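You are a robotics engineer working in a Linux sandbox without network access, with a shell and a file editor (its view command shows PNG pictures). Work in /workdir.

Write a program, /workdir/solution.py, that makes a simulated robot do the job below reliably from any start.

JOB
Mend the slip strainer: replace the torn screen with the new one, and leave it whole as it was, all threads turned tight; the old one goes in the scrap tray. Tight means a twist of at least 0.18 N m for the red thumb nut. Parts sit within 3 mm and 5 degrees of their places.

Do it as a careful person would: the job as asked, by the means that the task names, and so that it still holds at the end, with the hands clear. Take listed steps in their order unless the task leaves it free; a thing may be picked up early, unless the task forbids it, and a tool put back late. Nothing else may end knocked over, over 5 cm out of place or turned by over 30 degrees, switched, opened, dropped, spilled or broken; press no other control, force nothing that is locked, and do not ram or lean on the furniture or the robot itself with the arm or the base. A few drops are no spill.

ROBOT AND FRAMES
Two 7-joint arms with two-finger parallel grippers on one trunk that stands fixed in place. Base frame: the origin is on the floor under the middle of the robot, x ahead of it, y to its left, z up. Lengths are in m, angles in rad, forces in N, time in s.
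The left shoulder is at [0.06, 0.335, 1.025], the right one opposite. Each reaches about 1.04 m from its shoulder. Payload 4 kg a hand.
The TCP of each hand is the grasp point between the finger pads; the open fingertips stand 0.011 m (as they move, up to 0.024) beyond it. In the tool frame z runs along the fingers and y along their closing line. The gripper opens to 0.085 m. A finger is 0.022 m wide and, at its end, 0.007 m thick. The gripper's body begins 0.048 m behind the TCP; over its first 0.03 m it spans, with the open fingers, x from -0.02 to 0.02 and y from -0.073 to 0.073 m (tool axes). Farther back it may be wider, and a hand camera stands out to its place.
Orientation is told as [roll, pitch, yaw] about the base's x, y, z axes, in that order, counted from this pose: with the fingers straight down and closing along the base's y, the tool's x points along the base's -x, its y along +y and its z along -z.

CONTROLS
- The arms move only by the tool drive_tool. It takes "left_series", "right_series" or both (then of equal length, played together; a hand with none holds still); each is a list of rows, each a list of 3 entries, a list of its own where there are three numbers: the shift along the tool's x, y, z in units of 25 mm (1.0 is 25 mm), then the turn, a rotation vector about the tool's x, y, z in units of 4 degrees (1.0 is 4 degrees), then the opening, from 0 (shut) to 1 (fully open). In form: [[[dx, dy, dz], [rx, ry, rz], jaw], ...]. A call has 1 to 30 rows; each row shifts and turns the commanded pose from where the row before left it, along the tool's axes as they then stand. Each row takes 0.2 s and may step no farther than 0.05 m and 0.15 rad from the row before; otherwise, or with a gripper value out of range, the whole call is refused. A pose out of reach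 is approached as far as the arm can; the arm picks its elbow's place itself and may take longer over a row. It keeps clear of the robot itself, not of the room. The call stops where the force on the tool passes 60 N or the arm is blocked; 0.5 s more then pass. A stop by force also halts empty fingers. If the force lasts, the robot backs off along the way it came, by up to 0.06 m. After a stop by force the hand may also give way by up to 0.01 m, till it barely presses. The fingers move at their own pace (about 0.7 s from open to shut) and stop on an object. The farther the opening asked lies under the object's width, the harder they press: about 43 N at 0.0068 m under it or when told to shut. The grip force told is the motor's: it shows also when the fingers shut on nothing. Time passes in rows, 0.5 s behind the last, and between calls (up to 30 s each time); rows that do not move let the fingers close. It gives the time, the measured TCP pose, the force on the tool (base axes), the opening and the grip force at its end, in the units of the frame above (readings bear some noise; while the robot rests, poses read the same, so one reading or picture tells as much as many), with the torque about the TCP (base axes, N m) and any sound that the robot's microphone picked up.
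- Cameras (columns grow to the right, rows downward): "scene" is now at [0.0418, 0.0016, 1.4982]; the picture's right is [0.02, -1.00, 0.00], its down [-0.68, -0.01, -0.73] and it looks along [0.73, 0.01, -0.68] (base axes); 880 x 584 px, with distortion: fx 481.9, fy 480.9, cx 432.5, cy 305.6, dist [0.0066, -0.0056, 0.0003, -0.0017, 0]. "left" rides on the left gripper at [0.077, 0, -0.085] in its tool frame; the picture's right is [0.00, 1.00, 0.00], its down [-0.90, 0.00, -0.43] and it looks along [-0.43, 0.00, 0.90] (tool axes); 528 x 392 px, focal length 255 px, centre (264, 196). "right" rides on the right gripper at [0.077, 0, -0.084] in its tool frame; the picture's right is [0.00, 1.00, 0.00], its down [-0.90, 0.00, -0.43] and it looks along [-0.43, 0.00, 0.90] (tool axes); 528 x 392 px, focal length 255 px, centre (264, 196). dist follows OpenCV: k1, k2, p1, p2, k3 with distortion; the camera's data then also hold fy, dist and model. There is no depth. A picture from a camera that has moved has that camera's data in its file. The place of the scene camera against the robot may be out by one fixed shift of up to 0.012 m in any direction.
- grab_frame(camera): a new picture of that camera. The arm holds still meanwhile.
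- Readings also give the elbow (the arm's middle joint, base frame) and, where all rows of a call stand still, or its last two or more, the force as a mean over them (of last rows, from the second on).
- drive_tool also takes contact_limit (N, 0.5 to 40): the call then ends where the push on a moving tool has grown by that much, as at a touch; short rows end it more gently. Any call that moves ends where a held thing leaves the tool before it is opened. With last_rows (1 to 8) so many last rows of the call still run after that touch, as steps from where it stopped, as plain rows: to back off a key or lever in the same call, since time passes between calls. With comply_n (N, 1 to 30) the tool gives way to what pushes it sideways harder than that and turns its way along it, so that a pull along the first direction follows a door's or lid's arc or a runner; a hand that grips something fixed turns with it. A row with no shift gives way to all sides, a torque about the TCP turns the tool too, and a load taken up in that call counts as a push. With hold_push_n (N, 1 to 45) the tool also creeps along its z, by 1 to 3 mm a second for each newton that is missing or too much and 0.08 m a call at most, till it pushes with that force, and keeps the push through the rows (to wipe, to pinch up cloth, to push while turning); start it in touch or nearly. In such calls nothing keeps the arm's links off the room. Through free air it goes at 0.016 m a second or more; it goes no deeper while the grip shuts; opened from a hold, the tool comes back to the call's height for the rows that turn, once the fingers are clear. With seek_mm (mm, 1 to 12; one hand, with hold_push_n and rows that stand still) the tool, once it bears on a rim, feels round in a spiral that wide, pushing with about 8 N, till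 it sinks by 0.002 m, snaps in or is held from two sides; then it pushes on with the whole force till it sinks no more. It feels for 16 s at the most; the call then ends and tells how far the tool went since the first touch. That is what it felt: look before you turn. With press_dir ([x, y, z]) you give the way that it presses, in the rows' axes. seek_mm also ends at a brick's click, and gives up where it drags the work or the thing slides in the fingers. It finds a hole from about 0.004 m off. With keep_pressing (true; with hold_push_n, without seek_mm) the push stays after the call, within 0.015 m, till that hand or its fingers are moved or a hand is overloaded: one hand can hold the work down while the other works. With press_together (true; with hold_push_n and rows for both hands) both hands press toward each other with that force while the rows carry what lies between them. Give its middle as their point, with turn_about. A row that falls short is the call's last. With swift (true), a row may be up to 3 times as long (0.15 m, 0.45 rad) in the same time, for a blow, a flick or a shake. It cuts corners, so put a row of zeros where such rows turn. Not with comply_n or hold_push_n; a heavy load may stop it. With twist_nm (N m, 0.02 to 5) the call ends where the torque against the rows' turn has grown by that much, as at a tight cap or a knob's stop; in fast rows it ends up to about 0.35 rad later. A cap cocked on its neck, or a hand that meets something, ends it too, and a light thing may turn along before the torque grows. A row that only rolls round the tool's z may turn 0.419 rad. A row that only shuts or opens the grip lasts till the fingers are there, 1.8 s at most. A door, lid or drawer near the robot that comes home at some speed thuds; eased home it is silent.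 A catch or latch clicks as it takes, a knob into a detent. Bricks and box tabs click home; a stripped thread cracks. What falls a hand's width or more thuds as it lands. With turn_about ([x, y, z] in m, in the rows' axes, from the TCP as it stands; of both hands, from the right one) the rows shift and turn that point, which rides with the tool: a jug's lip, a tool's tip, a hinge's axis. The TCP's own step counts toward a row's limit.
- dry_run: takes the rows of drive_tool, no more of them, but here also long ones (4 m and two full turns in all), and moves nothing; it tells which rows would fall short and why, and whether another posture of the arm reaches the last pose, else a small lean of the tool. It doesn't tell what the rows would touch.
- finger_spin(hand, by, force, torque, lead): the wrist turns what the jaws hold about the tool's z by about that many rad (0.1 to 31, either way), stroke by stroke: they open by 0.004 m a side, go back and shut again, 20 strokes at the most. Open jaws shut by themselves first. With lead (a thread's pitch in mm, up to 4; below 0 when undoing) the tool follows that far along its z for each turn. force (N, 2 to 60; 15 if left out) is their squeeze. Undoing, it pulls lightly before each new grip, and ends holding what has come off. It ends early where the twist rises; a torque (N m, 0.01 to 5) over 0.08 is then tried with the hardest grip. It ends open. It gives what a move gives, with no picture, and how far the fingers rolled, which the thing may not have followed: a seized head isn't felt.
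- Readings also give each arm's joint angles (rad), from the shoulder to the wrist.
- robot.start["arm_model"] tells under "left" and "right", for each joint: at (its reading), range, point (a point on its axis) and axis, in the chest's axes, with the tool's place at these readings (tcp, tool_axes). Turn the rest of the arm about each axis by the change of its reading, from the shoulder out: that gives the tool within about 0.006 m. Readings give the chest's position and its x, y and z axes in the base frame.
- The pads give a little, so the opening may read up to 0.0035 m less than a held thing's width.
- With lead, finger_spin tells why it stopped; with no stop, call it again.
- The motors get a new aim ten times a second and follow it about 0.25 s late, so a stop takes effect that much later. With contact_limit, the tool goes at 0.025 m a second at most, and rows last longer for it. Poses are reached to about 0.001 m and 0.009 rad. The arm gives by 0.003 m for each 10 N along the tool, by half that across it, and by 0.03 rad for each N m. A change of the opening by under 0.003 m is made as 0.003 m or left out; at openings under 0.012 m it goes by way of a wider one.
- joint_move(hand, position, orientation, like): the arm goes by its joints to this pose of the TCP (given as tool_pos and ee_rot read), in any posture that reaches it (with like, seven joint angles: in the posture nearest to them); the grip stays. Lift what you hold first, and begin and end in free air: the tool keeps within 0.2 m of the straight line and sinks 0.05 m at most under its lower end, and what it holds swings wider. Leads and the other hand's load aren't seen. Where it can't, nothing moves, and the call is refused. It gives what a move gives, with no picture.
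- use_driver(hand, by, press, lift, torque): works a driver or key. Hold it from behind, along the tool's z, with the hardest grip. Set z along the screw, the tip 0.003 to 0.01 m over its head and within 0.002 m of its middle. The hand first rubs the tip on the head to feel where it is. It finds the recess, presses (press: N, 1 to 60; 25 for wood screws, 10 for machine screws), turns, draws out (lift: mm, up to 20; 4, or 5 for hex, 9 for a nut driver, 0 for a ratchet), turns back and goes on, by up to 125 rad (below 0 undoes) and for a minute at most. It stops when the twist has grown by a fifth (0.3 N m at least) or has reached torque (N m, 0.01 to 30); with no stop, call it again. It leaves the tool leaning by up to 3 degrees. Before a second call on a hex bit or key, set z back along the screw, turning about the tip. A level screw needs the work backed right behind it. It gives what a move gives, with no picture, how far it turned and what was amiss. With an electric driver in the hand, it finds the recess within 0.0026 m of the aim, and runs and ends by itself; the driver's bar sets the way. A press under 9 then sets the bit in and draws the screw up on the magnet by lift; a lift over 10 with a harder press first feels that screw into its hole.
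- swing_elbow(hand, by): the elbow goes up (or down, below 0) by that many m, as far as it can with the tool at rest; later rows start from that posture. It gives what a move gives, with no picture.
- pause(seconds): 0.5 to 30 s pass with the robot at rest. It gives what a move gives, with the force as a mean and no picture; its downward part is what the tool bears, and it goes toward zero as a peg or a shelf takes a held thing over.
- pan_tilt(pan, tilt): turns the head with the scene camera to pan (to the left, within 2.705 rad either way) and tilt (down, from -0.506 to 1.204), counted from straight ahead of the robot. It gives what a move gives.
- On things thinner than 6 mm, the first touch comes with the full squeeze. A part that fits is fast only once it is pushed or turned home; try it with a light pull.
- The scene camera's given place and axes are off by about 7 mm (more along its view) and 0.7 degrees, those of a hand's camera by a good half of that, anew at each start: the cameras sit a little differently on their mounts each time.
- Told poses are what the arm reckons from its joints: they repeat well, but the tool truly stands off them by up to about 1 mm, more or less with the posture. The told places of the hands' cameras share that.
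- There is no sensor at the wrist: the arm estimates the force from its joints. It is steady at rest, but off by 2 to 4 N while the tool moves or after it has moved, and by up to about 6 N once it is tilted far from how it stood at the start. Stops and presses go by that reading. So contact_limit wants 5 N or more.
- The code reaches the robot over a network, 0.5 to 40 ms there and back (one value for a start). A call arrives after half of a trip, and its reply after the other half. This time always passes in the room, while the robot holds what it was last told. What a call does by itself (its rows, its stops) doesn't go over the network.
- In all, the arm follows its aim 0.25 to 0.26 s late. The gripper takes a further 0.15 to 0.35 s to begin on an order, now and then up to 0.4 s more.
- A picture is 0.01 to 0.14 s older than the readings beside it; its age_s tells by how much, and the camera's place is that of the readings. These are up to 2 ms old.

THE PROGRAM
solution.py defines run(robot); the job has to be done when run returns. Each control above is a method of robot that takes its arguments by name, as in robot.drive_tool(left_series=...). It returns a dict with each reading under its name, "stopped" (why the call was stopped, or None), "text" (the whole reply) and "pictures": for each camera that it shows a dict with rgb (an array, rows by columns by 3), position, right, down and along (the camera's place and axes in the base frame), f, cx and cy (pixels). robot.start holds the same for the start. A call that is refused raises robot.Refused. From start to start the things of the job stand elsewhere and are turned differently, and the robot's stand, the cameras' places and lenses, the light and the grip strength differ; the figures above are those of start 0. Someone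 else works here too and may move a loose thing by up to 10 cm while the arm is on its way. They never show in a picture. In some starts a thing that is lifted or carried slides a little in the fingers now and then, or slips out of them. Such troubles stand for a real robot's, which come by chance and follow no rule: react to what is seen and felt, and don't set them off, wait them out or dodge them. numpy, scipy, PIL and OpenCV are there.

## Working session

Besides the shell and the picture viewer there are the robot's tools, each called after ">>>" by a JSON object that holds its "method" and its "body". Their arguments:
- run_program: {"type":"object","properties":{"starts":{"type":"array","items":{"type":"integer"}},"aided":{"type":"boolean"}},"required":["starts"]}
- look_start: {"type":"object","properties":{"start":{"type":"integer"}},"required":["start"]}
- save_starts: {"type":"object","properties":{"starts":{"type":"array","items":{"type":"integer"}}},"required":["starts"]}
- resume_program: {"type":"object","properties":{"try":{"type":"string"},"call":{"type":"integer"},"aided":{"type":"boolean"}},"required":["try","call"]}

Start 0 reads:
time_s: 0.0
left_tool_pos: [0.4304, 0.1606, 1.0636]
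left_ee_rot: [0.002, -0.002, -0.002]
left_ft_force: [0.0, 0.0, 0.0]
left_wrist_torque: [0.0, 0.0, 0.0]
left_grip_width: 0.0851
left_gripper_force: 0.1
left_joint angles: [-0.002, 0.288, -0.578, 1.513, 0.159, 1.388, 2.557]
left_elbow: [0.1761, 0.3371, 1.429]
right_tool_pos: [0.4213, -0.1838, 1.1417]
right_ee_rot: [0.0, 0.0, 0.0]
right_ft_force: [0.0, 0.0, 0.0]
right_wrist_torque: [0.0, 0.0, 0.0]
right_grip_width: 0.0851
right_gripper_force: 0.0
right_joint angles: [-0.15, 0.244, -0.714, 1.332, 0.159, 1.621, 2.601]
right_elbow: [0.1561, -0.3508, 1.4342]
chest position: [0.0, 0.0001, 1.0251]
chest axes: [[1.0, 0.0, 0.0], [0.0, 1.0, 0.0], [0.0, 0.0, 1.0]]
head pan, tilt: [0.017, 0.747]
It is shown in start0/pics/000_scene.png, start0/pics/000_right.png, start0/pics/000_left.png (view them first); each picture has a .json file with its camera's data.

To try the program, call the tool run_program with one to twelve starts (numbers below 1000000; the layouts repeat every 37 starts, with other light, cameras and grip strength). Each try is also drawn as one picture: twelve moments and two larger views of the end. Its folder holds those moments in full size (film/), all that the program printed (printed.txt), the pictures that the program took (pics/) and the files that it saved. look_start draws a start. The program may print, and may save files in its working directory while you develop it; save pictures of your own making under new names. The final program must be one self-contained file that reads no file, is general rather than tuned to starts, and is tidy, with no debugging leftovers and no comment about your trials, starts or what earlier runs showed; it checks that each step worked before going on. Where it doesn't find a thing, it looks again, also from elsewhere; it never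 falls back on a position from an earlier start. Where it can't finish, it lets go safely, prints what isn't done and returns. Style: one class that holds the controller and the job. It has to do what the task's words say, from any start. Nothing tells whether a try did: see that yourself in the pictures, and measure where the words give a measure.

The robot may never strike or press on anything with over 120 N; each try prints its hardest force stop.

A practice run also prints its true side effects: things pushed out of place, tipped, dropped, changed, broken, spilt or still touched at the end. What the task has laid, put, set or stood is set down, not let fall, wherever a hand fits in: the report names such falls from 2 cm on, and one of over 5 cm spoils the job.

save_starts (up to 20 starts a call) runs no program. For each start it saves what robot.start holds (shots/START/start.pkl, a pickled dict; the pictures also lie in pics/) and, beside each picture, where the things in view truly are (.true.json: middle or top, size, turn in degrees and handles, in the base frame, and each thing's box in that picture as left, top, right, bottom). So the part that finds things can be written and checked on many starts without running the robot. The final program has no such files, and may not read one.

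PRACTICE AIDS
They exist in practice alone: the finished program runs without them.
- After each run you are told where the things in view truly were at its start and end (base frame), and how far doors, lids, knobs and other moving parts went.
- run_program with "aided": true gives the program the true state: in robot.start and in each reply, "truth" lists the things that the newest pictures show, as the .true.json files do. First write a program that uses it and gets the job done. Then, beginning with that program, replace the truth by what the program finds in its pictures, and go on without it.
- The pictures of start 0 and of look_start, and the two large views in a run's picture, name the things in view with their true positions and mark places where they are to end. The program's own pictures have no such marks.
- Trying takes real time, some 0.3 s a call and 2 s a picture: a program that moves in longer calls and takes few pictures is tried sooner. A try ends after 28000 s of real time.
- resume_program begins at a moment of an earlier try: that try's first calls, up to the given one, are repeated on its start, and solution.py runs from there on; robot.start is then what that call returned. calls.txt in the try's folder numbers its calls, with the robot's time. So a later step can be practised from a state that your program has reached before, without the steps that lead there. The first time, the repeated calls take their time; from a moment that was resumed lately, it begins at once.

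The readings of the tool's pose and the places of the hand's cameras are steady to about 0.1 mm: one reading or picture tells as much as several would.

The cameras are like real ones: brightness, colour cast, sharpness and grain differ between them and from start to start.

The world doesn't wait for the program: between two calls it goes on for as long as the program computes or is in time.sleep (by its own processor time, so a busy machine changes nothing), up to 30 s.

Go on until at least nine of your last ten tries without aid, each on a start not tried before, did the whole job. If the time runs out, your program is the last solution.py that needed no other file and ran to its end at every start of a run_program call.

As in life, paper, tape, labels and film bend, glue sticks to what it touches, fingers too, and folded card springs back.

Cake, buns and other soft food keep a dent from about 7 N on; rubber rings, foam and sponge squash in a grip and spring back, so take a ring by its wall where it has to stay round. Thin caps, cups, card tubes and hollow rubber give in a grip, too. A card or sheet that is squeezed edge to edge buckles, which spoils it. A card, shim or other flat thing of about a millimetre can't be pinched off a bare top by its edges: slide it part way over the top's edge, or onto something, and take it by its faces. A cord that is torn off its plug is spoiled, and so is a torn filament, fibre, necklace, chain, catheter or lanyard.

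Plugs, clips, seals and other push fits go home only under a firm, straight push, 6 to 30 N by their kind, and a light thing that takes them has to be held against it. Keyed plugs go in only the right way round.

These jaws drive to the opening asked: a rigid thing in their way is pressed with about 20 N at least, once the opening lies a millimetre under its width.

```bash
cd /workdir; ls -laR . | head -50; cat start0/pics/*.json
```

```text
.:
total 16
drwxr-xr-x  4 agent agent 4096 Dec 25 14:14 .
drwxr-xr-x 22 root  root  4096 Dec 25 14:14 ..
drwxr-xr-x  2 agent agent 4096 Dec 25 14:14 pics
drwxr-xr-x  3 agent agent 4096 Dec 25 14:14 start0

./pics:
total 8
drwxr-xr-x 2 agent agent 4096 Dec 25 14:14 .
drwxr-xr-x 4 agent agent 4096 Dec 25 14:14 ..

./start0:
total 12
drwxr-xr-x 3 agent agent 4096 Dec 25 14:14 .
drwxr-xr-x 4 agent agent 4096 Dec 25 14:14 ..
drwxr-xr-x 2 agent agent 4096 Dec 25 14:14 pics

./start0/pics:
total 1344
drwxr-xr-x 2 agent agent   4096 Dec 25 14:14 .
drwxr-xr-x 3 agent agent   4096 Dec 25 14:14 ..
-rw-r--r-- 1 agent agent    196 Jan  1  1970 000_left.json
-rw-r--r-- 1 agent agent 283992 Jan  1  1970 000_left.png
-rw-r--r-- 1 agent agent    198 Jan  1  1970 000_right.json
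-rw-r--r-- 1 agent agent 291452 Jan  1  1970 000_right.png
-rw-r--r-- 1 agent agent    277 Jan  1  1970 000_scene.json
-rw-r--r-- 1 agent agent 773026 Jan  1  1970 000_scene.png
{"position": [0.3531, 0.1608, 1.1491], "right": [0.0008, 1.0, 0.0001], "down": [0.9025, -0.0007, 0.4306], "along": [0.4306, -0.0003, -0.9025], "f": 254.6, "cx": 264.0, "cy": 196.0, "age_s": 0.017}{"position": [0.3446, -0.1839, 1.2256], "right": [0.0003, 1.0, -0.0001], "down": [0.9031, -0.0001, 0.4296], "along": [0.4296, -0.0001, -0.9031], "f": 254.6, "cx": 264.0, "cy": 196.0, "age_s": 0.037}{"position": [0.0418, 0.0016, 1.4982], "right": [0.0167, -0.9999, 0.0], "down": [-0.6798, -0.0114, -0.7333], "along": [0.7332, 0.0123, -0.6799], "f": 481.9, "cx": 432.5, "cy": 305.6, "fy": 480.9, "dist": [0.0066, -0.0056, 0.0003, -0.0017, 0], "model": "radial", "age_s": 0.035}
```

View /workdir/start0/pics/000_scene.png

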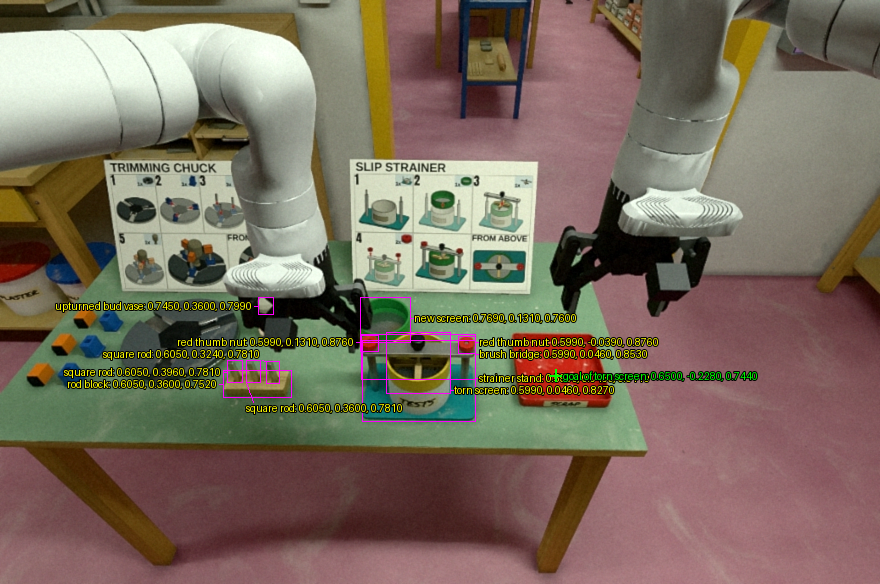

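View /workdir/start0/pics/000_left.png

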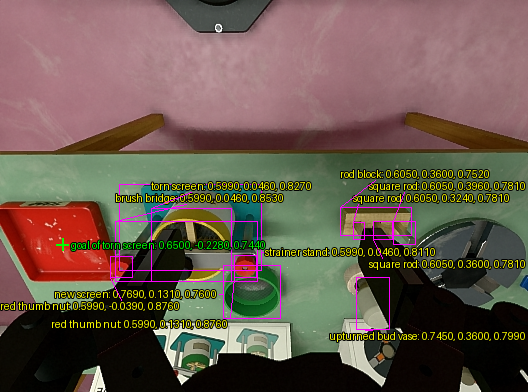

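View /workdir/start0/pics/000_right.png

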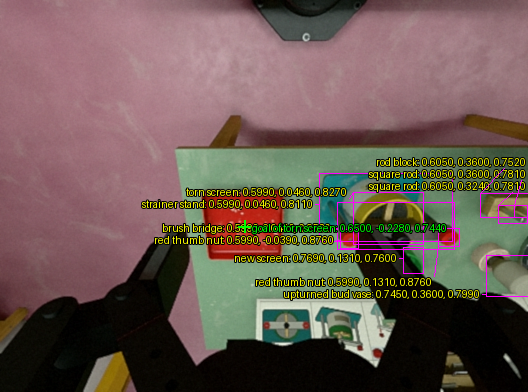

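>>> {"method": "save_starts", "body": {"starts": [0,1,2,3,4,5,6,7,8,9,10,11,12,13,14,15,16,17,18,19]}}

```text
shots/0: start.pkl, pics/000_scene.true.json, pics/000_right.true.json, pics/000_left.true.json
shots/1: start.pkl, pics/000_scene.true.json, pics/000_right.true.json, pics/000_left.true.json
shots/2: start.pkl, pics/000_scene.true.json, pics/000_right.true.json, pics/000_left.true.json
shots/3: start.pkl, pics/000_scene.true.json, pics/000_right.true.json, pics/000_left.true.json
shots/4: start.pkl, pics/000_scene.true.json, pics/000_right.true.json, pics/000_left.true.json
shots/5: start.pkl, pics/000_scene.true.json, pics/000_right.true.json, pics/000_left.true.json
shots/6: start.pkl, pics/000_scene.true.json, pics/000_right.true.json, pics/000_left.true.json
shots/7: start.pkl, pics/000_scene.true.json, pics/000_right.true.json, pics/000_left.true.json
shots/8: start.pkl, pics/000_scene.true.json, pics/000_right.true.json, pics/000_left.true.json
shots/9: start.pkl, pics/000_scene.true.json, pics/000_right.true.json, pics/000_left.true.json
shots/10: start.pkl, pics/000_scene.true.json, pics/000_right.true.json, pics/000_left.true.json
shots/11: start.pkl, pics/000_scene.true.json, pics/000_right.true.json, pics/000_left.true.json
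shots/12: start.pkl, pics/000_scene.true.json, pics/000_right.true.json, pics/000_left.true.json
shots/13: start.pkl, pics/000_scene.true.json, pics/000_right.true.json, pics/000_left.true.json
shots/14: start.pkl, pics/000_scene.true.json, pics/000_right.true.json, pics/000_left.true.json
shots/15: start.pkl, pics/000_scene.true.json, pics/000_right.true.json, pics/000_left.true.json
shots/16: start.pkl, pics/000_scene.true.json, pics/000_right.true.json, pics/000_left.true.json
shots/17: start.pkl, pics/000_scene.true.json, pics/000_right.true.json, pics/000_left.true.json
shots/18: start.pkl, pics/000_scene.true.json, pics/000_right.true.json, pics/000_left.true.json
shots/19: start.pkl, pics/000_scene.true.json, pics/000_right.true.json, pics/000_left.true.json
```

```bash
cd /workdir; ls -R shots | head -40; cat shots/0/pics/*scene*.true.json; nproc; free -g; python3 -c "import cv2,scipy,numpy,sys;print(cv2.__version__,scipy.__version__,numpy.__version__,sys.version)"; pip list 2>/dev/null
```

```text
shots:
0
1
10
11
12
13
14
15
16
17
18
19
2
3
4
5
6
7
8
9

shots/0:
pics
start.pkl

shots/0/pics:
000_left.json
000_left.png
000_left.true.json
000_right.json
000_right.png
000_right.true.json
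000_scene.json
000_scene.png
000_scene.true.json

shots/1:
pics
start.pkl
{"time_s": 0.0, "things": [{"name": "strainer stand", "centre": [0.599, 0.046, 0.811], "size": [0.21, 0.13, 0.142], "yaw": -90.0, "tilt": 0, "foot_top_z": [0.74, 0.882], "box": [362, 340, 475, 421]}, {"name": "new screen", "centre": [0.769, 0.131, 0.76], "size": [0.115, 0.115, 0.04], "yaw": 48.0, "tilt": 0, "foot_top_z": [0.74, 0.78], "box": [360, 297, 410, 342]}, {"name": "brush bridge", "centre": [0.599, 0.046, 0.853], "size": [0.2, 0.088, 0.082], "yaw": -90.0, "tilt": 0, "foot_top_z": [0.812, 0.894], "box": [361, 334, 475, 379]}, {"name": "red thumb nut", "centre": [0.599, 0.131, 0.876], "size": [0.028, 0.028, 0.016], "yaw": -90.0, "tilt": 0, "foot_top_z": [0.868, 0.884], "box": [360, 335, 378, 351]}, {"name": "red thumb nut", "centre": [0.599, -0.039, 0.876], "size": [0.028, 0.028, 0.016], "yaw": -90.0, "tilt": 0, "foot_top_z": [0.868, 0.884], "box": [458, 336, 475, 353]}, {"name": "torn screen", "centre": [0.599, 0.046, 0.827], "size": [0.115, 0.115, 0.04], "yaw": -90.0, "tilt": 0, "foot_top_z": [0.807, 0.847], "box": [386, 332, 450, 393]}, {"name": "mend scrap", "top": [0.65, -0.228, 0.744], "size": [0.164, 0.164], "yaw": -90.0}, {"name": "square rod", "centre": [0.605, 0.324, 0.781], "size": [0.01, 0.01, 0.07], "yaw": -90.0, "tilt": 0, "foot_top_z": [0.746, 0.816], "box": [266, 361, 279, 383]}, {"name": "square rod", "centre": [0.605, 0.36, 0.781], "size": [0.01, 0.01, 0.07], "yaw": -90.0, "tilt": 0, "foot_top_z": [0.746, 0.816], "box": [246, 360, 260, 382]}, {"name": "square rod", "centre": [0.605, 0.396, 0.781], "size": [0.01, 0.01, 0.07], "yaw": -90.0, "tilt": 0, "foot_top_z": [0.746, 0.816], "box": [227, 360, 242, 382]}, {"name": "rod block", "centre": [0.605, 0.36, 0.752], "size": [0.115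, 0.046, 0.024], "yaw": -90.0, "tilt": 0, "foot_top_z": [0.74, 0.764], "box": [223, 370, 291, 397]}, {"name": "upturned bud vase", "centre": [0.745, 0.36, 0.799], "size": [0.056, 0.056, 0.106], "yaw": -90.0, "tilt": 0, "foot_top_z": [0.746, 0.852], "box": [258, 297, 273, 314]}]}2
               total        used        free      shared  buff/cache   available
Mem:               3           0           3           0           0           3
Swap:              0           0           0
4.12.0 1.16.1 2.3.5 3.13.15 (main, Aug  5 2026, 12:25:43) [GCC 15.3.0]
```

```bash
cd /workdir; mkdir -p w; cat > w/mont.py <<'E'
import sys,cv2,numpy as np
def mont(files,out,cols=3,scale=1.0):
    ims=[cv2.imread(f) if isinstance(f,str) else f for f in files]
    ims=[cv2.resize(i,None,fx=scale,fy=scale,interpolation=cv2.INTER_AREA if scale<1 else cv2.INTER_CUBIC) for i in ims]
    h=max(i.shape[0] for i in ims);w=max(i.shape[1] for i in ims)
    rows=(len(ims)+cols-1)//cols
    M=np.zeros((rows*h,cols*w,3),np.uint8)
    for k,i in enumerate(ims):
        M[k//cols*h:k//cols*h+i.shape[0],k%cols*w:k%cols*w+i.shape[1]]=i
    cv2.imwrite(out,M)
if __name__=='__main__':
    mont(sys.argv[4:],sys.argv[1],int(sys.argv[2]),float(sys.argv[3]))
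E
python3 w/mont.py w/a.png 2 1 shots/{1,2,3,4,5,6}/pics/000_scene.png
python3 - <<'E'
import cv2
i=cv2.imread('/workdir/shots/0/pics/000_scene.png')
cv2.imwrite('/workdir/w/b.png',cv2.resize(i[150:430,330:640],None,fx=4,fy=4,interpolation=cv2.INTER_CUBIC))
import json
for s in range(20):
    print(s)
    T={}
    for c in ['scene','left','right']:
        for t in json.load(open(f'/workdir/shots/{s}/pics/000_{c}.true.json'))['things']:
            T[(t['name'],tuple(t.get('centre',t.get('top'))))]=t
    for t in T.values():
        if t['name'] in('strainer stand','new screen','mend scrap'):print('   ',t['name'],t.get('centre',t.get('top')),t['size'],t['yaw'])
    print('   ',sorted(set(t['name'] for t in T.values())))
E
```

```text
0
    strainer stand [0.599, 0.046, 0.811] [0.21, 0.13, 0.142] -90.0
    new screen [0.769, 0.131, 0.76] [0.115, 0.115, 0.04] 48.0
    mend scrap [0.65, -0.228, 0.744] [0.164, 0.164] -90.0
    ['brush bridge', 'mend scrap', 'new screen', 'red thumb nut', 'rod block', 'square rod', 'strainer stand', 'torn screen', 'upturned bud vase']
1
    strainer stand [0.6, 0.117, 0.811] [0.21, 0.13, 0.142] -95.0
    new screen [0.764, 0.062, 0.76] [0.115, 0.115, 0.04] -14.0
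    mend scrap [0.65, -0.228, 0.744] [0.164, 0.164] -90.0
    ['brush bridge', 'mend scrap', 'new screen', 'red thumb nut', 'rod block', 'scrap tray', 'square rod', 'strainer stand', 'torn screen']
2
    strainer stand [0.649, 0.096, 0.811] [0.21, 0.13, 0.142] -99.0
    new screen [0.808, 0.193, 0.76] [0.115, 0.115, 0.04] -176.0
    mend scrap [0.7, -0.178, 0.744] [0.164, 0.164] -90.0
    ['brush bridge', 'mend scrap', 'new screen', 'red thumb nut', 'scrap tray', 'square rod', 'strainer stand', 'torn screen']
3
    strainer stand [0.685, -0.055, 0.811] [0.21, 0.13, 0.142] -82.0
    new screen [0.75, 0.18, 0.76] [0.115, 0.115, 0.04] 20.0
    mend scrap [0.65, -0.278, 0.744] [0.164, 0.164] -90.0
    ['brush bridge', 'mend scrap', 'new screen', 'red thumb nut', 'rod block', 'scrap tray', 'square rod', 'strainer stand', 'torn screen']
4
    strainer stand [0.603, 0.025, 0.811] [0.21, 0.13, 0.142] -75.0
    new screen [0.718, 0.238, 0.76] [0.115, 0.115, 0.04] 12.0
    mend scrap [0.65, -0.228, 0.744] [0.164, 0.164] -90.0
    ['brush bridge', 'mend scrap', 'new screen', 'red thumb nut', 'rod block', 'scrap tray', 'square rod', 'strainer stand', 'torn screen']
5
    strainer stand [0.633, 0.022, 0.811] [0.21, 0.13, 0.142] -90.0
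    new screen [0.824, 0.179, 0.76] [0.115, 0.115, 0.04] 33.0
    mend scrap [0.724, -0.221, 0.744] [0.164, 0.164] 134.0
    ['brush bridge', 'mend scrap', 'new screen', 'red thumb nut', 'square rod', 'strainer stand', 'torn screen']
6
    strainer stand [0.606, 0.038, 0.811] [0.21, 0.13, 0.142] -92.0
    new screen [0.768, 0.074, 0.76] [0.115, 0.115, 0.04] -177.0
    mend scrap [0.65, -0.278, 0.744] [0.164, 0.164] -90.0
    ['brush bridge', 'mend scrap', 'new screen', 'red thumb nut', 'rod block', 'scrap tray', 'square rod', 'strainer stand', 'torn screen']
7
    strainer stand [0.631, 0.041, 0.811] [0.21, 0.13, 0.142] -80.0
    new screen [0.66, 0.246, 0.76] [0.115, 0.115, 0.04] 19.0
    mend scrap [0.65, -0.178, 0.744] [0.164, 0.164] -90.0
    ['bisque collar', 'brush bridge', 'mend scrap', 'new screen', 'red thumb nut', 'rod block', 'square rod', 'strainer stand', 'torn screen', 'upturned bud vase']
8
    strainer stand [0.663, 0.028, 0.811] [0.21, 0.13, 0.142] -106.0
    new screen [0.795, 0.236, 0.76] [0.115, 0.115, 0.04] -170.0
    mend scrap [0.65, -0.228, 0.744] [0.164, 0.164] -90.0
    ['brush bridge', 'mend scrap', 'new screen', 'red thumb nut', 'scrap tray', 'square rod', 'strainer stand', 'torn screen']
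9
    strainer stand [0.621, 0.127, 0.811] [0.21, 0.13, 0.142] -87.0
    new screen [0.794, 0.234, 0.76] [0.115, 0.115, 0.04] 6.0
    mend scrap [0.7, -0.178, 0.744] [0.164, 0.164] -90.0
    ['brush bridge', 'mend scrap', 'new screen', 'red thumb nut', 'rod block', 'scrap tray', 'square rod', 'strainer stand', 'torn screen', 'upturned bud vase']
10
    strainer stand [0.588, 0.08, 0.811] [0.21, 0.13, 0.142] -77.0
    new screen [0.756, 0.213, 0.76] [0.115, 0.115, 0.04] 90.0
    mend scrap [0.65, -0.228, 0.744] [0.164, 0.164] -90.0
    ['bisque collar', 'brush bridge', 'mend scrap', 'new screen', 'red thumb nut', 'rod block', 'scrap tray', 'square rod', 'strainer stand', 'torn screen', 'upturned bud vase']
11
    strainer stand [0.639, 0.091, 0.811] [0.21, 0.13, 0.142] -100.0
    new screen [0.827, 0.124, 0.76] [0.115, 0.115, 0.04] 99.0
    mend scrap [0.7, -0.178, 0.744] [0.164, 0.164] -90.0
    ['brush bridge', 'mend scrap', 'new screen', 'red thumb nut', 'strainer stand', 'torn screen']
12
    strainer stand [0.652, 0.015, 0.811] [0.21, 0.13, 0.142] -76.0
    new screen [0.827, 0.037, 0.76] [0.115, 0.115, 0.04] -12.0
    mend scrap [0.7, -0.228, 0.744] [0.164, 0.164] -90.0
    ['brush bridge', 'mend scrap', 'new screen', 'red thumb nut', 'scrap tray', 'square rod', 'strainer stand', 'torn screen']
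13
    strainer stand [0.628, 0.108, 0.811] [0.21, 0.13, 0.142] -89.0
    new screen [0.796, 0.06, 0.76] [0.115, 0.115, 0.04] -178.0
    mend scrap [0.622, -0.18, 0.744] [0.164, 0.164] -46.0
    ['brush bridge', 'mend scrap', 'new screen', 'red thumb nut', 'rod block', 'scrap tray', 'square rod', 'strainer stand', 'torn screen']
14
    strainer stand [0.682, -0.047, 0.811] [0.21, 0.13, 0.142] -94.0
    new screen [0.749, 0.168, 0.76] [0.115, 0.115, 0.04] 7.0
    mend scrap [0.7, -0.278, 0.744] [0.164, 0.164] -90.0
    ['bisque collar', 'brush bridge', 'mend scrap', 'new screen', 'red thumb nut', 'rod block', 'scrap tray', 'square rod', 'strainer stand', 'torn screen', 'upturned bud vase']
15
    strainer stand [0.62, 0.105, 0.811] [0.21, 0.13, 0.142] -92.0
    new screen [0.788, 0.207, 0.76] [0.115, 0.115, 0.04] -144.0
    mend scrap [0.7, -0.178, 0.744] [0.164, 0.164] -90.0
    ['brush bridge', 'mend scrap', 'new screen', 'red thumb nut', 'scrap tray', 'square rod', 'strainer stand', 'torn screen']
16
    strainer stand [0.596, 0.223, 0.811] [0.21, 0.13, 0.142] -85.0
    new screen [0.767, 0.253, 0.76] [0.115, 0.115, 0.04] 81.0
    mend scrap [0.654, -0.051, 0.744] [0.164, 0.164] -145.0
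    ['brush bridge', 'mend scrap', 'new screen', 'red thumb nut', 'rod block', 'scrap tray', 'square rod', 'strainer stand', 'torn screen', 'upturned bud vase']
17
    strainer stand [0.666, 0.058, 0.811] [0.21, 0.13, 0.142] -86.0
    new screen [0.832, 0.04, 0.76] [0.115, 0.115, 0.04] 113.0
    mend scrap [0.688, -0.206, 0.744] [0.164, 0.164] 110.0
    ['brush bridge', 'mend scrap', 'new screen', 'red thumb nut', 'rod block', 'scrap tray', 'square rod', 'strainer stand', 'torn screen']
18
    strainer stand [0.644, 0.16, 0.811] [0.21, 0.13, 0.142] -97.0
    new screen [0.813, 0.135, 0.76] [0.115, 0.115, 0.04] 173.0
    mend scrap [0.7, -0.128, 0.744] [0.164, 0.164] -90.0
    ['bisque collar', 'brush bridge', 'mend scrap', 'new screen', 'red thumb nut', 'rod block', 'scrap tray', 'square rod', 'strainer stand', 'torn screen', 'upturned bud vase']
19
    strainer stand [0.652, 0.094, 0.811] [0.21, 0.13, 0.142] -94.0
    new screen [0.817, 0.024, 0.76] [0.115, 0.115, 0.04] -26.0
    mend scrap [0.718, -0.168, 0.744] [0.164, 0.164] 84.0
    ['bisque collar', 'brush bridge', 'mend scrap', 'new screen', 'red thumb nut', 'rod block', 'square rod', 'strainer stand', 'torn screen', 'upturned bud vase']
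```

View /workdir/w/a.png

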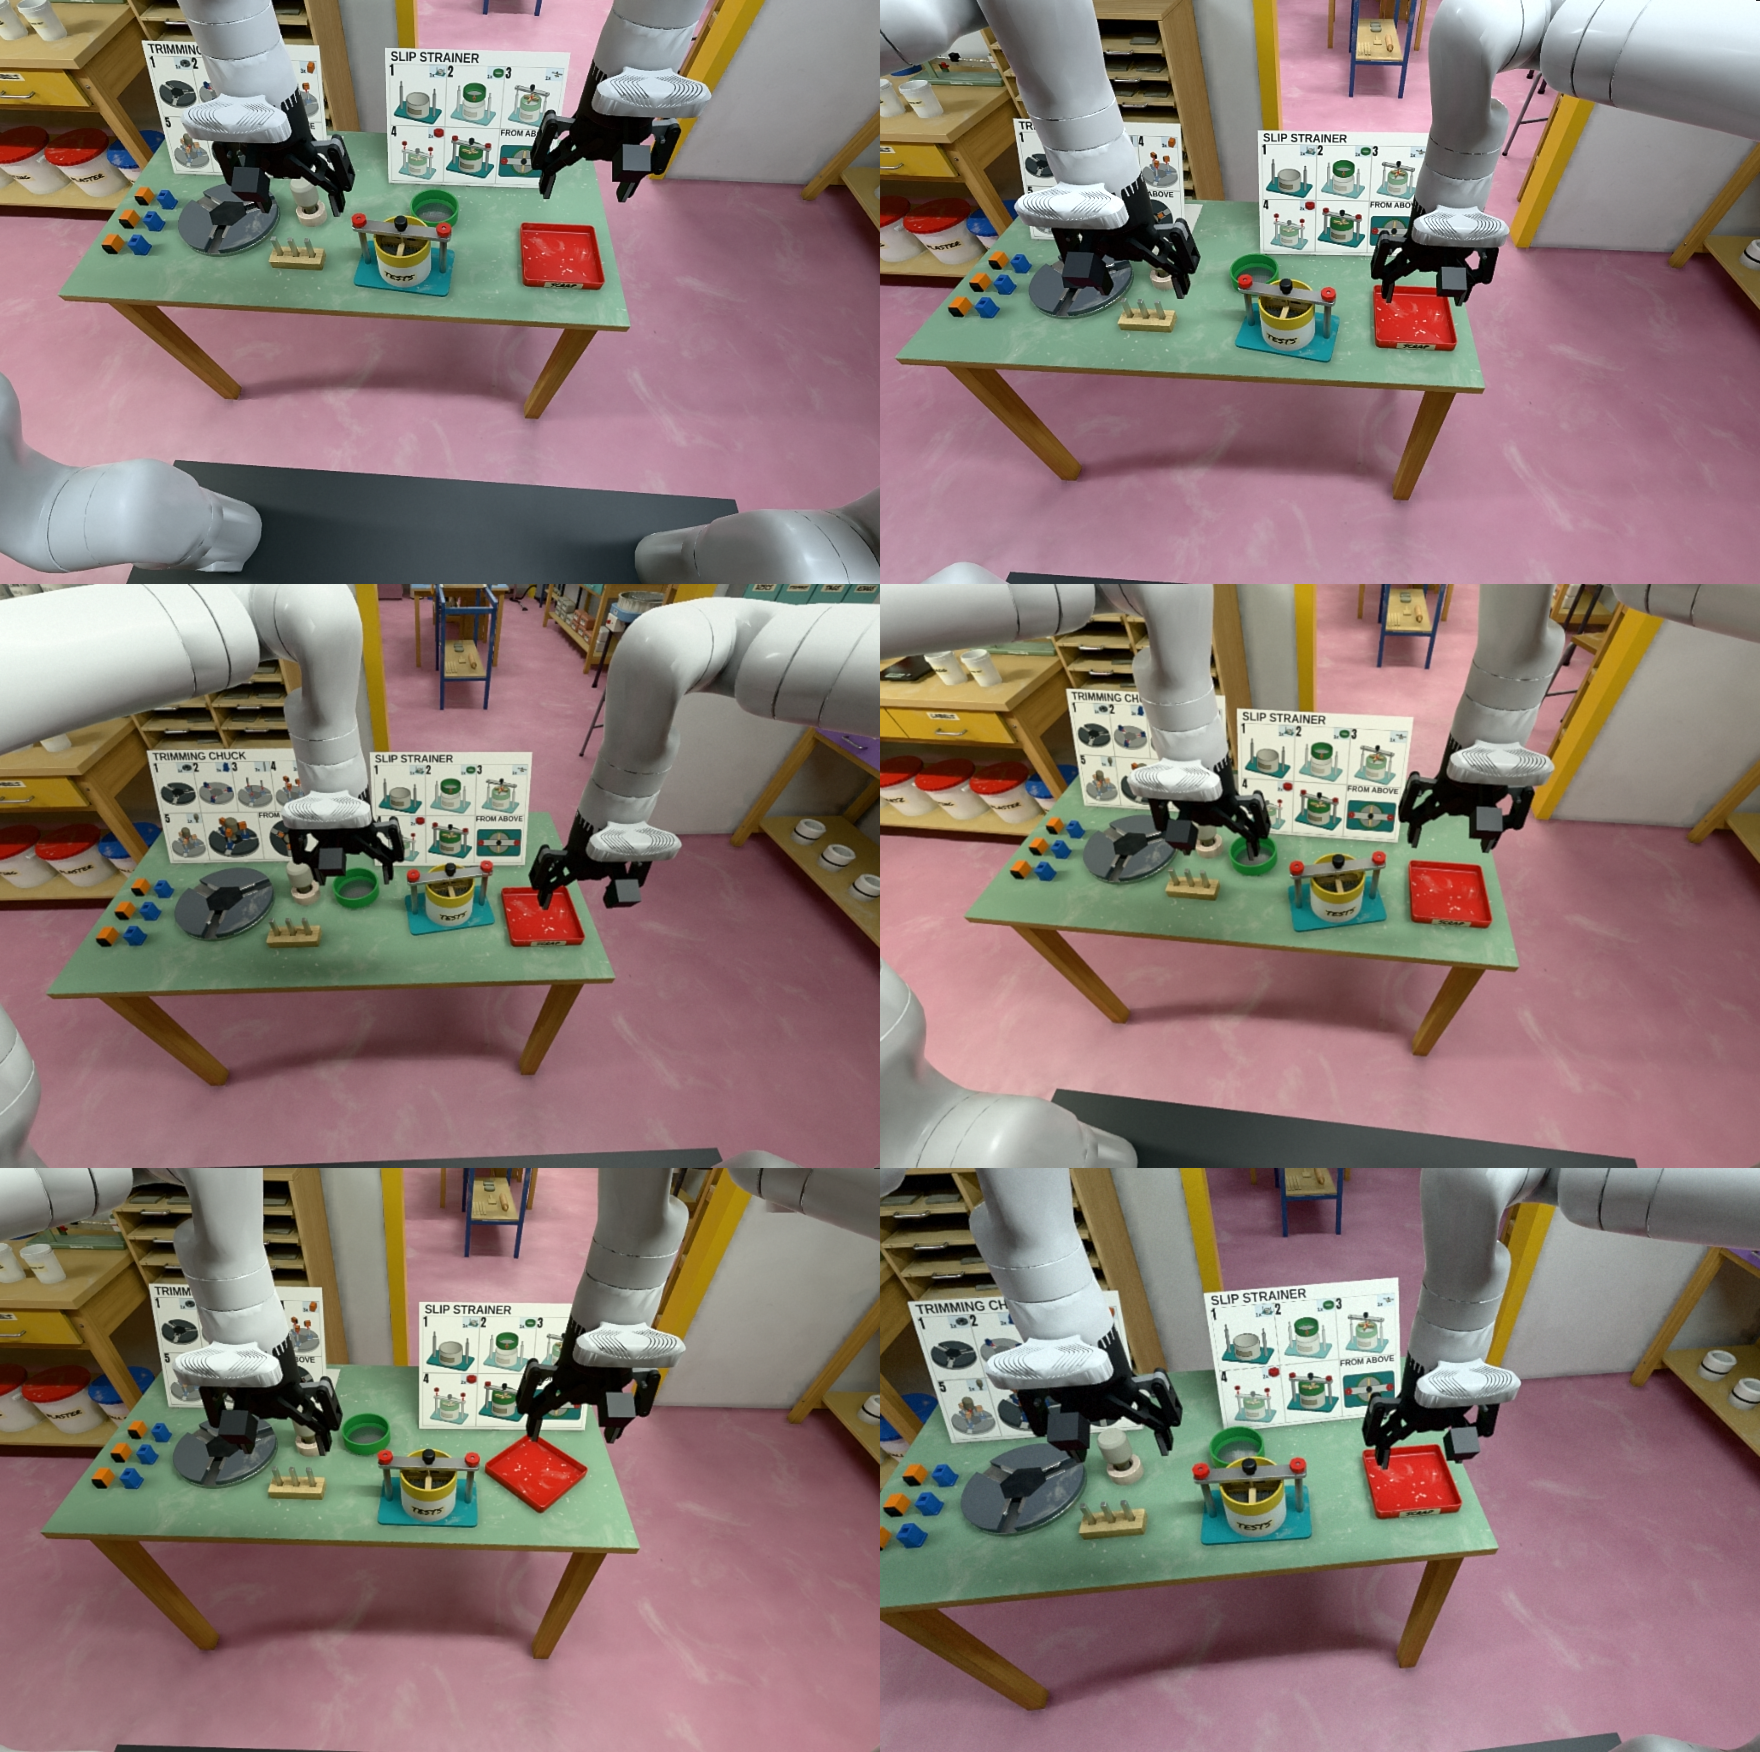

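View /workdir/w/b.png

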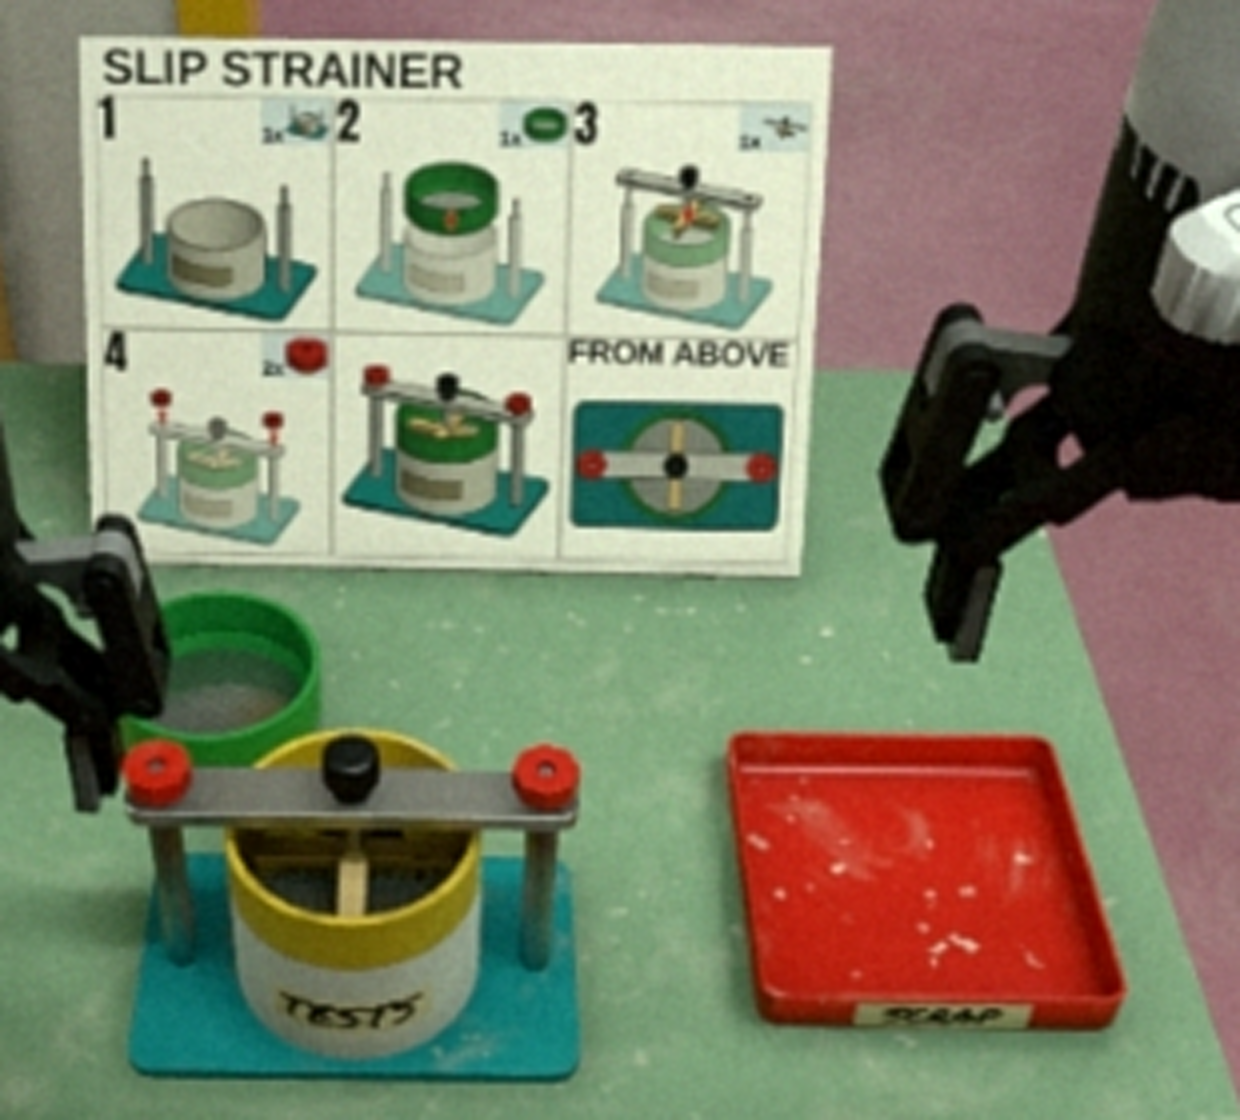

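>>> {"method": "save_starts", "body": {"starts": [20,21,22,23,24,25,26,27,28,29,30,31,32,33,34,35,36]}}

```text
shots/20: start.pkl, pics/000_scene.true.json, pics/000_right.true.json, pics/000_left.true.json
shots/21: start.pkl, pics/000_scene.true.json, pics/000_right.true.json, pics/000_left.true.json
shots/22: start.pkl, pics/000_scene.true.json, pics/000_right.true.json, pics/000_left.true.json
shots/23: start.pkl, pics/000_scene.true.json, pics/000_right.true.json, pics/000_left.true.json
shots/24: start.pkl, pics/000_scene.true.json, pics/000_right.true.json, pics/000_left.true.json
shots/25: start.pkl, pics/000_scene.true.json, pics/000_right.true.json, pics/000_left.true.json
shots/26: start.pkl, pics/000_scene.true.json, pics/000_right.true.json, pics/000_left.true.json
shots/27: start.pkl, pics/000_scene.true.json, pics/000_right.true.json, pics/000_left.true.json
shots/28: start.pkl, pics/000_scene.true.json, pics/000_right.true.json, pics/000_left.true.json
shots/29: start.pkl, pics/000_scene.true.json, pics/000_right.true.json, pics/000_left.true.json
shots/30: start.pkl, pics/000_scene.true.json, pics/000_right.true.json, pics/000_left.true.json
shots/31: start.pkl, pics/000_scene.true.json, pics/000_right.true.json, pics/000_left.true.json
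shots/32: start.pkl, pics/000_scene.true.json, pics/000_right.true.json, pics/000_left.true.json
shots/33: start.pkl, pics/000_scene.true.json, pics/000_right.true.json, pics/000_left.true.json
shots/34: start.pkl, pics/000_scene.true.json, pics/000_right.true.json, pics/000_left.true.json
shots/35: start.pkl, pics/000_scene.true.json, pics/000_right.true.json, pics/000_left.true.json
shots/36: start.pkl, pics/000_scene.true.json, pics/000_right.true.json, pics/000_left.true.json
```

```bash
cd /workdir; python3 - <<'E'
import pickle,json
d=pickle.load(open('shots/0/start.pkl','rb'))
for k,v in d.items():
    if k=='pictures':
        for c,p in v.items(): print(c,{a:(b if a!='rgb' else b.shape) for a,b in p.items()})
    else: print(k,repr(v)[:2500])
for s in range(37):
    T={}
    d=pickle.load(open(f'shots/{s}/start.pkl','rb'))
    for c in ['scene','left','right']:
        for t in json.load(open(f'/workdir/shots/{s}/pics/000_{c}.true.json'))['things']:
            T[t['name']]=t
    print(s,*[(n[:6],T[n].get('centre',T[n].get('top'))[:2],T[n]['yaw']) for n in('strainer stand','new screen','mend scrap')],T.get('upturned bud vase',{}).get('centre'),d['left_tool_pos'],d['right_tool_pos'])
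print(T['scrap tray'] if 'scrap tray' in T else None)
E
```

```text
stopped None
text 'time_s: 0.0\nleft_tool_pos: [0.4304, 0.1606, 1.0636]\nleft_ee_rot: [0.002, -0.002, -0.002]\nleft_ft_force: [0.0, 0.0, 0.0]\nleft_wrist_torque: [0.0, 0.0, 0.0]\nleft_grip_width: 0.0851\nleft_gripper_force: 0.1\nleft_joint angles: [-0.002, 0.288, -0.578, 1.513, 0.159, 1.388, 2.557]\nleft_elbow: [0.1761, 0.3371, 1.429]\nright_tool_pos: [0.4213, -0.1838, 1.1417]\nright_ee_rot: [0.0, 0.0, 0.0]\nright_ft_force: [0.0, 0.0, 0.0]\nright_wrist_torque: [0.0, 0.0, 0.0]\nright_grip_width: 0.0851\nright_gripper_force: 0.0\nright_joint angles: [-0.15, 0.244, -0.714, 1.332, 0.159, 1.621, 2.601]\nright_elbow: [0.1561, -0.3508, 1.4342]\nchest position: [0.0, 0.0001, 1.0251]\nchest axes: [[1.0, 0.0, 0.0], [0.0, 1.0, 0.0], [0.0, 0.0, 1.0]]\nhead pan, tilt: [0.017, 0.747]'
time_s 0.0
left_tool_pos [0.4304, 0.1606, 1.0636]
left_ee_rot [0.002, -0.002, -0.002]
left_ft_force [0.0, 0.0, 0.0]
left_wrist_torque [0.0, 0.0, 0.0]
left_grip_width 0.0851
left_gripper_force 0.1
left_joint angles [-0.002, 0.288, -0.578, 1.513, 0.159, 1.388, 2.557]
left_elbow [0.1761, 0.3371, 1.429]
right_tool_pos [0.4213, -0.1838, 1.1417]
right_ee_rot [0.0, 0.0, 0.0]
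right_ft_force [0.0, 0.0, 0.0]
right_wrist_torque [0.0, 0.0, 0.0]
right_grip_width 0.0851
right_gripper_force 0.0
right_joint angles [-0.15, 0.244, -0.714, 1.332, 0.159, 1.621, 2.601]
right_elbow [0.1561, -0.3508, 1.4342]
chest position [0.0, 0.0001, 1.0251]
chest axes [[1.0, 0.0, 0.0], [0.0, 1.0, 0.0], [0.0, 0.0, 1.0]]
head pan, tilt [0.017, 0.747]
scene {'position': array([0.0418, 0.0016, 1.4982]), 'right': array([ 0.0167, -0.9999,  0.    ]), 'down': array([-0.6798, -0.0114, -0.7333]), 'along': array([ 0.7332,  0.0123, -0.6799]), 'f': 481.9, 'cx': 432.5, 'cy': 305.6, 'fy': 480.9, 'dist': array([ 0.0066, -0.0056,  0.0003, -0.0017,  0.    ]), 'model': 'radial', 'age_s': 0.035, 'rgb': (584, 880, 3)}
right {'position': array([ 0.3446, -0.1839,  1.2256]), 'right': array([ 3.e-04,  1.e+00, -1.e-04]), 'down': array([ 9.031e-01, -1.000e-04,  4.296e-01]), 'along': array([ 4.296e-01, -1.000e-04, -9.031e-01]), 'f': 254.6, 'cx': 264.0, 'cy': 196.0, 'age_s': 0.037, 'rgb': (392, 528, 3)}
left {'position': array([0.3531, 0.1608, 1.1491]), 'right': array([8.e-04, 1.e+00, 1.e-04]), 'down': array([ 9.025e-01, -7.000e-04,  4.306e-01]), 'along': array([ 4.306e-01, -3.000e-04, -9.025e-01]), 'f': 254.6, 'cx': 264.0, 'cy': 196.0, 'age_s': 0.017, 'rgb': (392, 528, 3)}
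arm_model {'left': {'at': [-0.00227, 0.28728, -0.5777, 1.51268, 0.15952, 1.38823, 2.55691], 'range': [[-3.05433, 3.05433], [-2.19911, 2.19911], [-3.05433, 3.05433], [0.03491, 2.53073], [-3.05433, 3.05433], [-2.04204, 2.04204], [-3.05433, 3.05433]], 'point': [[0.06, 0.33, -0.1284], [0.06, 0.3354, 0.0], [0.1196, 0.3419, 0.2018], [0.1759, 0.3367, 0.4045], [0.3434, 0.2181, 0.3677], [0.4301, 0.1604, 0.3485], [0.4302, 0.1604, 0.181]], 'axis': [[0.0, 0.0, -1.0], [-0.0022, 1.0, 0.0], [0.2834, 0.0006, 0.959], [0.5218, 0.8389, -0.1548], [0.8197, -0.5433, -0.1813], [0.5527, 0.8334, 0.0016], [0.001, 0.0012, -1.0]], 'slides': [False, False, False, False, False, False, False], 'tcp': [0.4304, 0.1606, 0.039], 'tool_axes': [[-1.0, 0.0009, -0.001], [0.0009, 1.0, 0.0012], [0.001, 0.0012, -1.0]]}, 'right': {'at': [-0.1494, 0.24487, -0.71384, 1.33221, 0.15882, 1.62193, 2.59984], 'range': [[-3.05433, 3.05433], [-2.19911, 2.19911], [-3.05433, 3.05433], [0.03491, 2.53073], [-3.05433, 3.05433], [-2.04204, 2.04204], [-3.05433, 3.05433]], 'point': [[0.06, -0.33, -0.1284], [0.0592, -0.3353, 0.0], [0.1087, -0.3492, 0.2041], [0.1558, -0.3514, 0.4092], [0.3309, -0.2388, 0.4209], [0.4215, -0.1842, 0.4263], [0.4214, -0.1839, 0.2589]], 'axis': [[0.0, 0.0, 1.0], [0.1488, 0.9889, 0.0], [-0.2397, 0.0361, -0.9702], [-0.5157, 0.842, 0.1587], [-0.8559, -0.5146, -0.0513], [-0.5153, 0.857, 0.0008], [0.0003, -0.0007, 1.0]], 'slides': [False, False, False, False, False, False, False], 'tcp': [0.4213, -0.1838, 0.1168], 'tool_axes': [[-1.0, 0.0005, 0.0003], [0.0005, 1.0, 0.0007], [-0.0003, 0.0007, -1.0]]}}
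0 ('strain', [0.599, 0.046], -90.0) ('new sc', [0.769, 0.131], 48.0) ('mend s', [0.65, -0.228], -90.0) [0.745, 0.36, 0.799] [0.4304, 0.1606, 1.0636] [0.4213, -0.1838, 1.1417]
1 ('strain', [0.6, 0.117], -95.0) ('new sc', [0.764, 0.062], -14.0) ('mend s', [0.65, -0.228], -90.0) None [0.4103, 0.2077, 1.1036] [0.4364, -0.1442, 1.1245]
2 ('strain', [0.649, 0.096], -99.0) ('new sc', [0.808, 0.193], -176.0) ('mend s', [0.7, -0.178], -90.0) None [0.3961, 0.2338, 1.121] [0.4451, -0.1152, 1.0787]
3 ('strain', [0.685, -0.055], -82.0) ('new sc', [0.75, 0.18], 20.0) ('mend s', [0.65, -0.278], -90.0) None [0.4478, 0.1041, 1.0998] [0.4086, -0.2118, 1.0814]
4 ('strain', [0.603, 0.025], -75.0) ('new sc', [0.718, 0.238], 12.0) ('mend s', [0.65, -0.228], -90.0) None [0.4212, 0.1844, 1.0833] [0.4428, -0.1249, 1.1071]
5 ('strain', [0.633, 0.022], -90.0) ('new sc', [0.824, 0.179], 33.0) ('mend s', [0.724, -0.221], 134.0) None [0.4178, 0.1913, 1.1171] [0.4321, -0.1581, 1.1374]
6 ('strain', [0.606, 0.038], -92.0) ('new sc', [0.768, 0.074], -177.0) ('mend s', [0.65, -0.278], -90.0) None [0.4326, 0.1574, 1.1185] [0.4202, -0.1873, 1.0779]
7 ('strain', [0.631, 0.041], -80.0) ('new sc', [0.66, 0.246], 19.0) ('mend s', [0.65, -0.178], -90.0) [0.745, 0.41, 0.799] [0.4707, 0.2718, 1.0809] [0.3621, -0.1018, 1.1389]
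8 ('strain', [0.663, 0.028], -106.0) ('new sc', [0.795, 0.236], -170.0) ('mend s', [0.65, -0.228], -90.0) None [0.4191, 0.1891, 1.1431] [0.4312, -0.1581, 1.0519]
9 ('strain', [0.621, 0.127], -87.0) ('new sc', [0.794, 0.234], 6.0) ('mend s', [0.7, -0.178], -90.0) [0.795, 0.41, 0.799] [0.4656, 0.2809, 1.0535] [0.4477, -0.1062, 1.0951]
10 ('strain', [0.588, 0.08], -77.0) ('new sc', [0.756, 0.213], 90.0) ('mend s', [0.65, -0.228], -90.0) [0.745, 0.36, 0.799] [0.4527, 0.301, 1.0589] [0.4478, -0.1042, 1.1039]
11 ('strain', [0.639, 0.091], -100.0) ('new sc', [0.827, 0.124], 99.0) ('mend s', [0.7, -0.178], -90.0) None [0.416, 0.1969, 1.1252] [0.3638, -0.0969, 1.1396]
12 ('strain', [0.652, 0.015], -76.0) ('new sc', [0.827, 0.037], -12.0) ('mend s', [0.7, -0.228], -90.0) None [0.4358, 0.1472, 1.0894] [0.4849, -0.2466, 1.0709]
13 ('strain', [0.628, 0.108], -89.0) ('new sc', [0.796, 0.06], -178.0) ('mend s', [0.622, -0.18], -46.0) None [0.3879, 0.2471, 1.116] [0.4406, -0.1311, 1.0845]
14 ('strain', [0.682, -0.047], -94.0) ('new sc', [0.749, 0.168], 7.0) ('mend s', [0.7, -0.278], -90.0) [0.795, 0.31, 0.799] [0.5069, 0.1966, 1.0433] [0.4728, -0.2686, 1.0728]
15 ('strain', [0.62, 0.105], -92.0) ('new sc', [0.788, 0.207], -144.0) ('mend s', [0.7, -0.178], -90.0) None [0.4057, 0.217, 1.1075] [0.4479, -0.1042, 1.0412]
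16 ('strain', [0.596, 0.223], -85.0) ('new sc', [0.767, 0.253], 81.0) ('mend s', [0.654, -0.051], -145.0) [0.745, 0.46, 0.799] [0.4233, 0.3416, 1.0652] [0.3746, -0.031, 1.0637]
17 ('strain', [0.666, 0.058], -86.0) ('new sc', [0.832, 0.04], 113.0) ('mend s', [0.688, -0.206], 110.0) None [0.4151, 0.1976, 1.0887] [0.4401, -0.1329, 1.0544]
18 ('strain', [0.644, 0.16], -97.0) ('new sc', [0.813, 0.135], 173.0) ('mend s', [0.7, -0.128], -90.0) [0.795, 0.46, 0.799] [0.4953, 0.3835, 1.0809] [0.4455, -0.113, 1.0631]
19 ('strain', [0.652, 0.094], -94.0) ('new sc', [0.817, 0.024], -26.0) ('mend s', [0.718, -0.168], 84.0) [0.795, 0.31, 0.799] [0.4671, 0.2786, 1.0583] [0.4205, -0.1858, 1.135]
20 ('strain', [0.67, 0.199], -90.0) ('new sc', [0.831, 0.092], -92.0) ('mend s', [0.642, -0.106], -89.0) None [0.4297, 0.3334, 1.1147] [0.4484, -0.1027, 1.0592]
21 ('strain', [0.693, -0.015], -95.0) ('new sc', [0.717, 0.236], 168.0) ('mend s', [0.65, -0.228], -90.0) [0.745, 0.36, 0.799] [0.4971, 0.2199, 1.0487] [0.4999, -0.2123, 1.0387]
22 ('strain', [0.591, 0.126], -80.0) ('new sc', [0.818, 0.257], 94.0) ('mend s', [0.673, -0.125], -89.0) None [0.3935, 0.2371, 1.1382] [0.3696, -0.0729, 1.1377]
23 ('strain', [0.602, -0.04], -87.0) ('new sc', [0.794, 0.075], 178.0) ('mend s', [0.65, -0.278], -90.0) [0.745, 0.31, 0.799] [0.5049, 0.2009, 1.0429] [0.461, -0.2877, 1.1105]
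24 ('strain', [0.635, 0.076], -86.0) ('new sc', [0.809, 0.143], 135.0) ('mend s', [0.7, -0.178], -90.0) None [0.4167, 0.1946, 1.1054] [0.4239, -0.1787, 1.109]
25 ('strain', [0.664, 0.077], -96.0) ('new sc', [0.845, 0.093], -22.0) ('mend s', [0.716, -0.17], 51.0) None [0.4145, 0.1996, 1.092] [0.4268, -0.1715, 1.1074]
26 ('strain', [0.644, 0.122], -87.0) ('new sc', [0.761, 0.335], -94.0) ('mend s', [0.65, -0.128], -90.0) [0.745, 0.46, 0.799] [0.4293, 0.3331, 1.0843] [0.4392, -0.1343, 1.1046]
27 ('strain', [0.591, 0.145], -95.0) ('new sc', [0.763, 0.217], -86.0) ('mend s', [0.669, -0.109], 3.0) None [0.3899, 0.244, 1.1478] [0.4519, -0.0861, 1.0884]
28 ('strain', [0.622, 0.111], -95.0) ('new sc', [0.799, 0.161], 6.0) ('mend s', [0.7, -0.178], -90.0) None [0.4029, 0.2215, 1.0948] [0.4377, -0.1404, 1.0959]
29 ('strain', [0.655, 0.072], -98.0) ('new sc', [0.827, 0.089], -160.0) ('mend s', [0.664, -0.215], -6.0) None [0.406, 0.2147, 1.1352] [0.4309, -0.1602, 1.1264]
30 ('strain', [0.677, 0.023], -93.0) ('new sc', [0.846, 0.061], -60.0) ('mend s', [0.755, -0.223], 131.0) None [0.4219, 0.1833, 1.0979] [0.4366, -0.144, 1.0801]
31 ('strain', [0.696, -0.066], -84.0) ('new sc', [0.751, 0.152], -70.0) ('mend s', [0.7, -0.278], -90.0) None [0.4429, 0.1233, 1.0671] [0.4226, -0.1821, 1.1458]
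32 ('strain', [0.576, -0.03], -90.0) ('new sc', [0.749, -0.086], 62.0) ('mend s', [0.65, -0.278], -90.0) None [0.4256, 0.1739, 1.1205] [0.4705, -0.2726, 1.0764]
33 ('strain', [0.682, -0.062], -92.0) ('new sc', [0.622, 0.167], -87.0) ('mend s', [0.65, -0.278], -90.0) [0.745, 0.31, 0.799] [0.4312, 0.1603, 1.0617] [0.3919, -0.2419, 1.1092]
34 ('strain', [0.614, -0.102], -91.0) ('new sc', [0.705, 0.097], 78.0) ('mend s', [0.65, -0.328], -90.0) [0.745, 0.26, 0.799] [0.4401, 0.1333, 1.1052] [0.4008, -0.226, 1.1179]
35 ('strain', [0.634, 0.107], -87.0) ('new sc', [0.799, 0.086], -96.0) ('mend s', [0.7, -0.178], -90.0) [0.795, 0.41, 0.799] [0.4605, 0.2886, 1.0402] [0.5133, -0.178, 1.0471]
36 ('strain', [0.6, 0.106], -80.0) ('new sc', [0.773, 0.181], 88.0) ('mend s', [0.65, -0.228], -90.0) None [0.4139, 0.2002, 1.1337] [0.4494, -0.0939, 1.1233]
{'name': 'scrap tray', 'centre': [0.65, -0.228, 0.754], 'size': [0.17, 0.17, 0.028], 'yaw': -90.0, 'tilt': 0, 'foot_top_z': [0.74, 0.768], 'box': [149, 182, 243, 259]}
```

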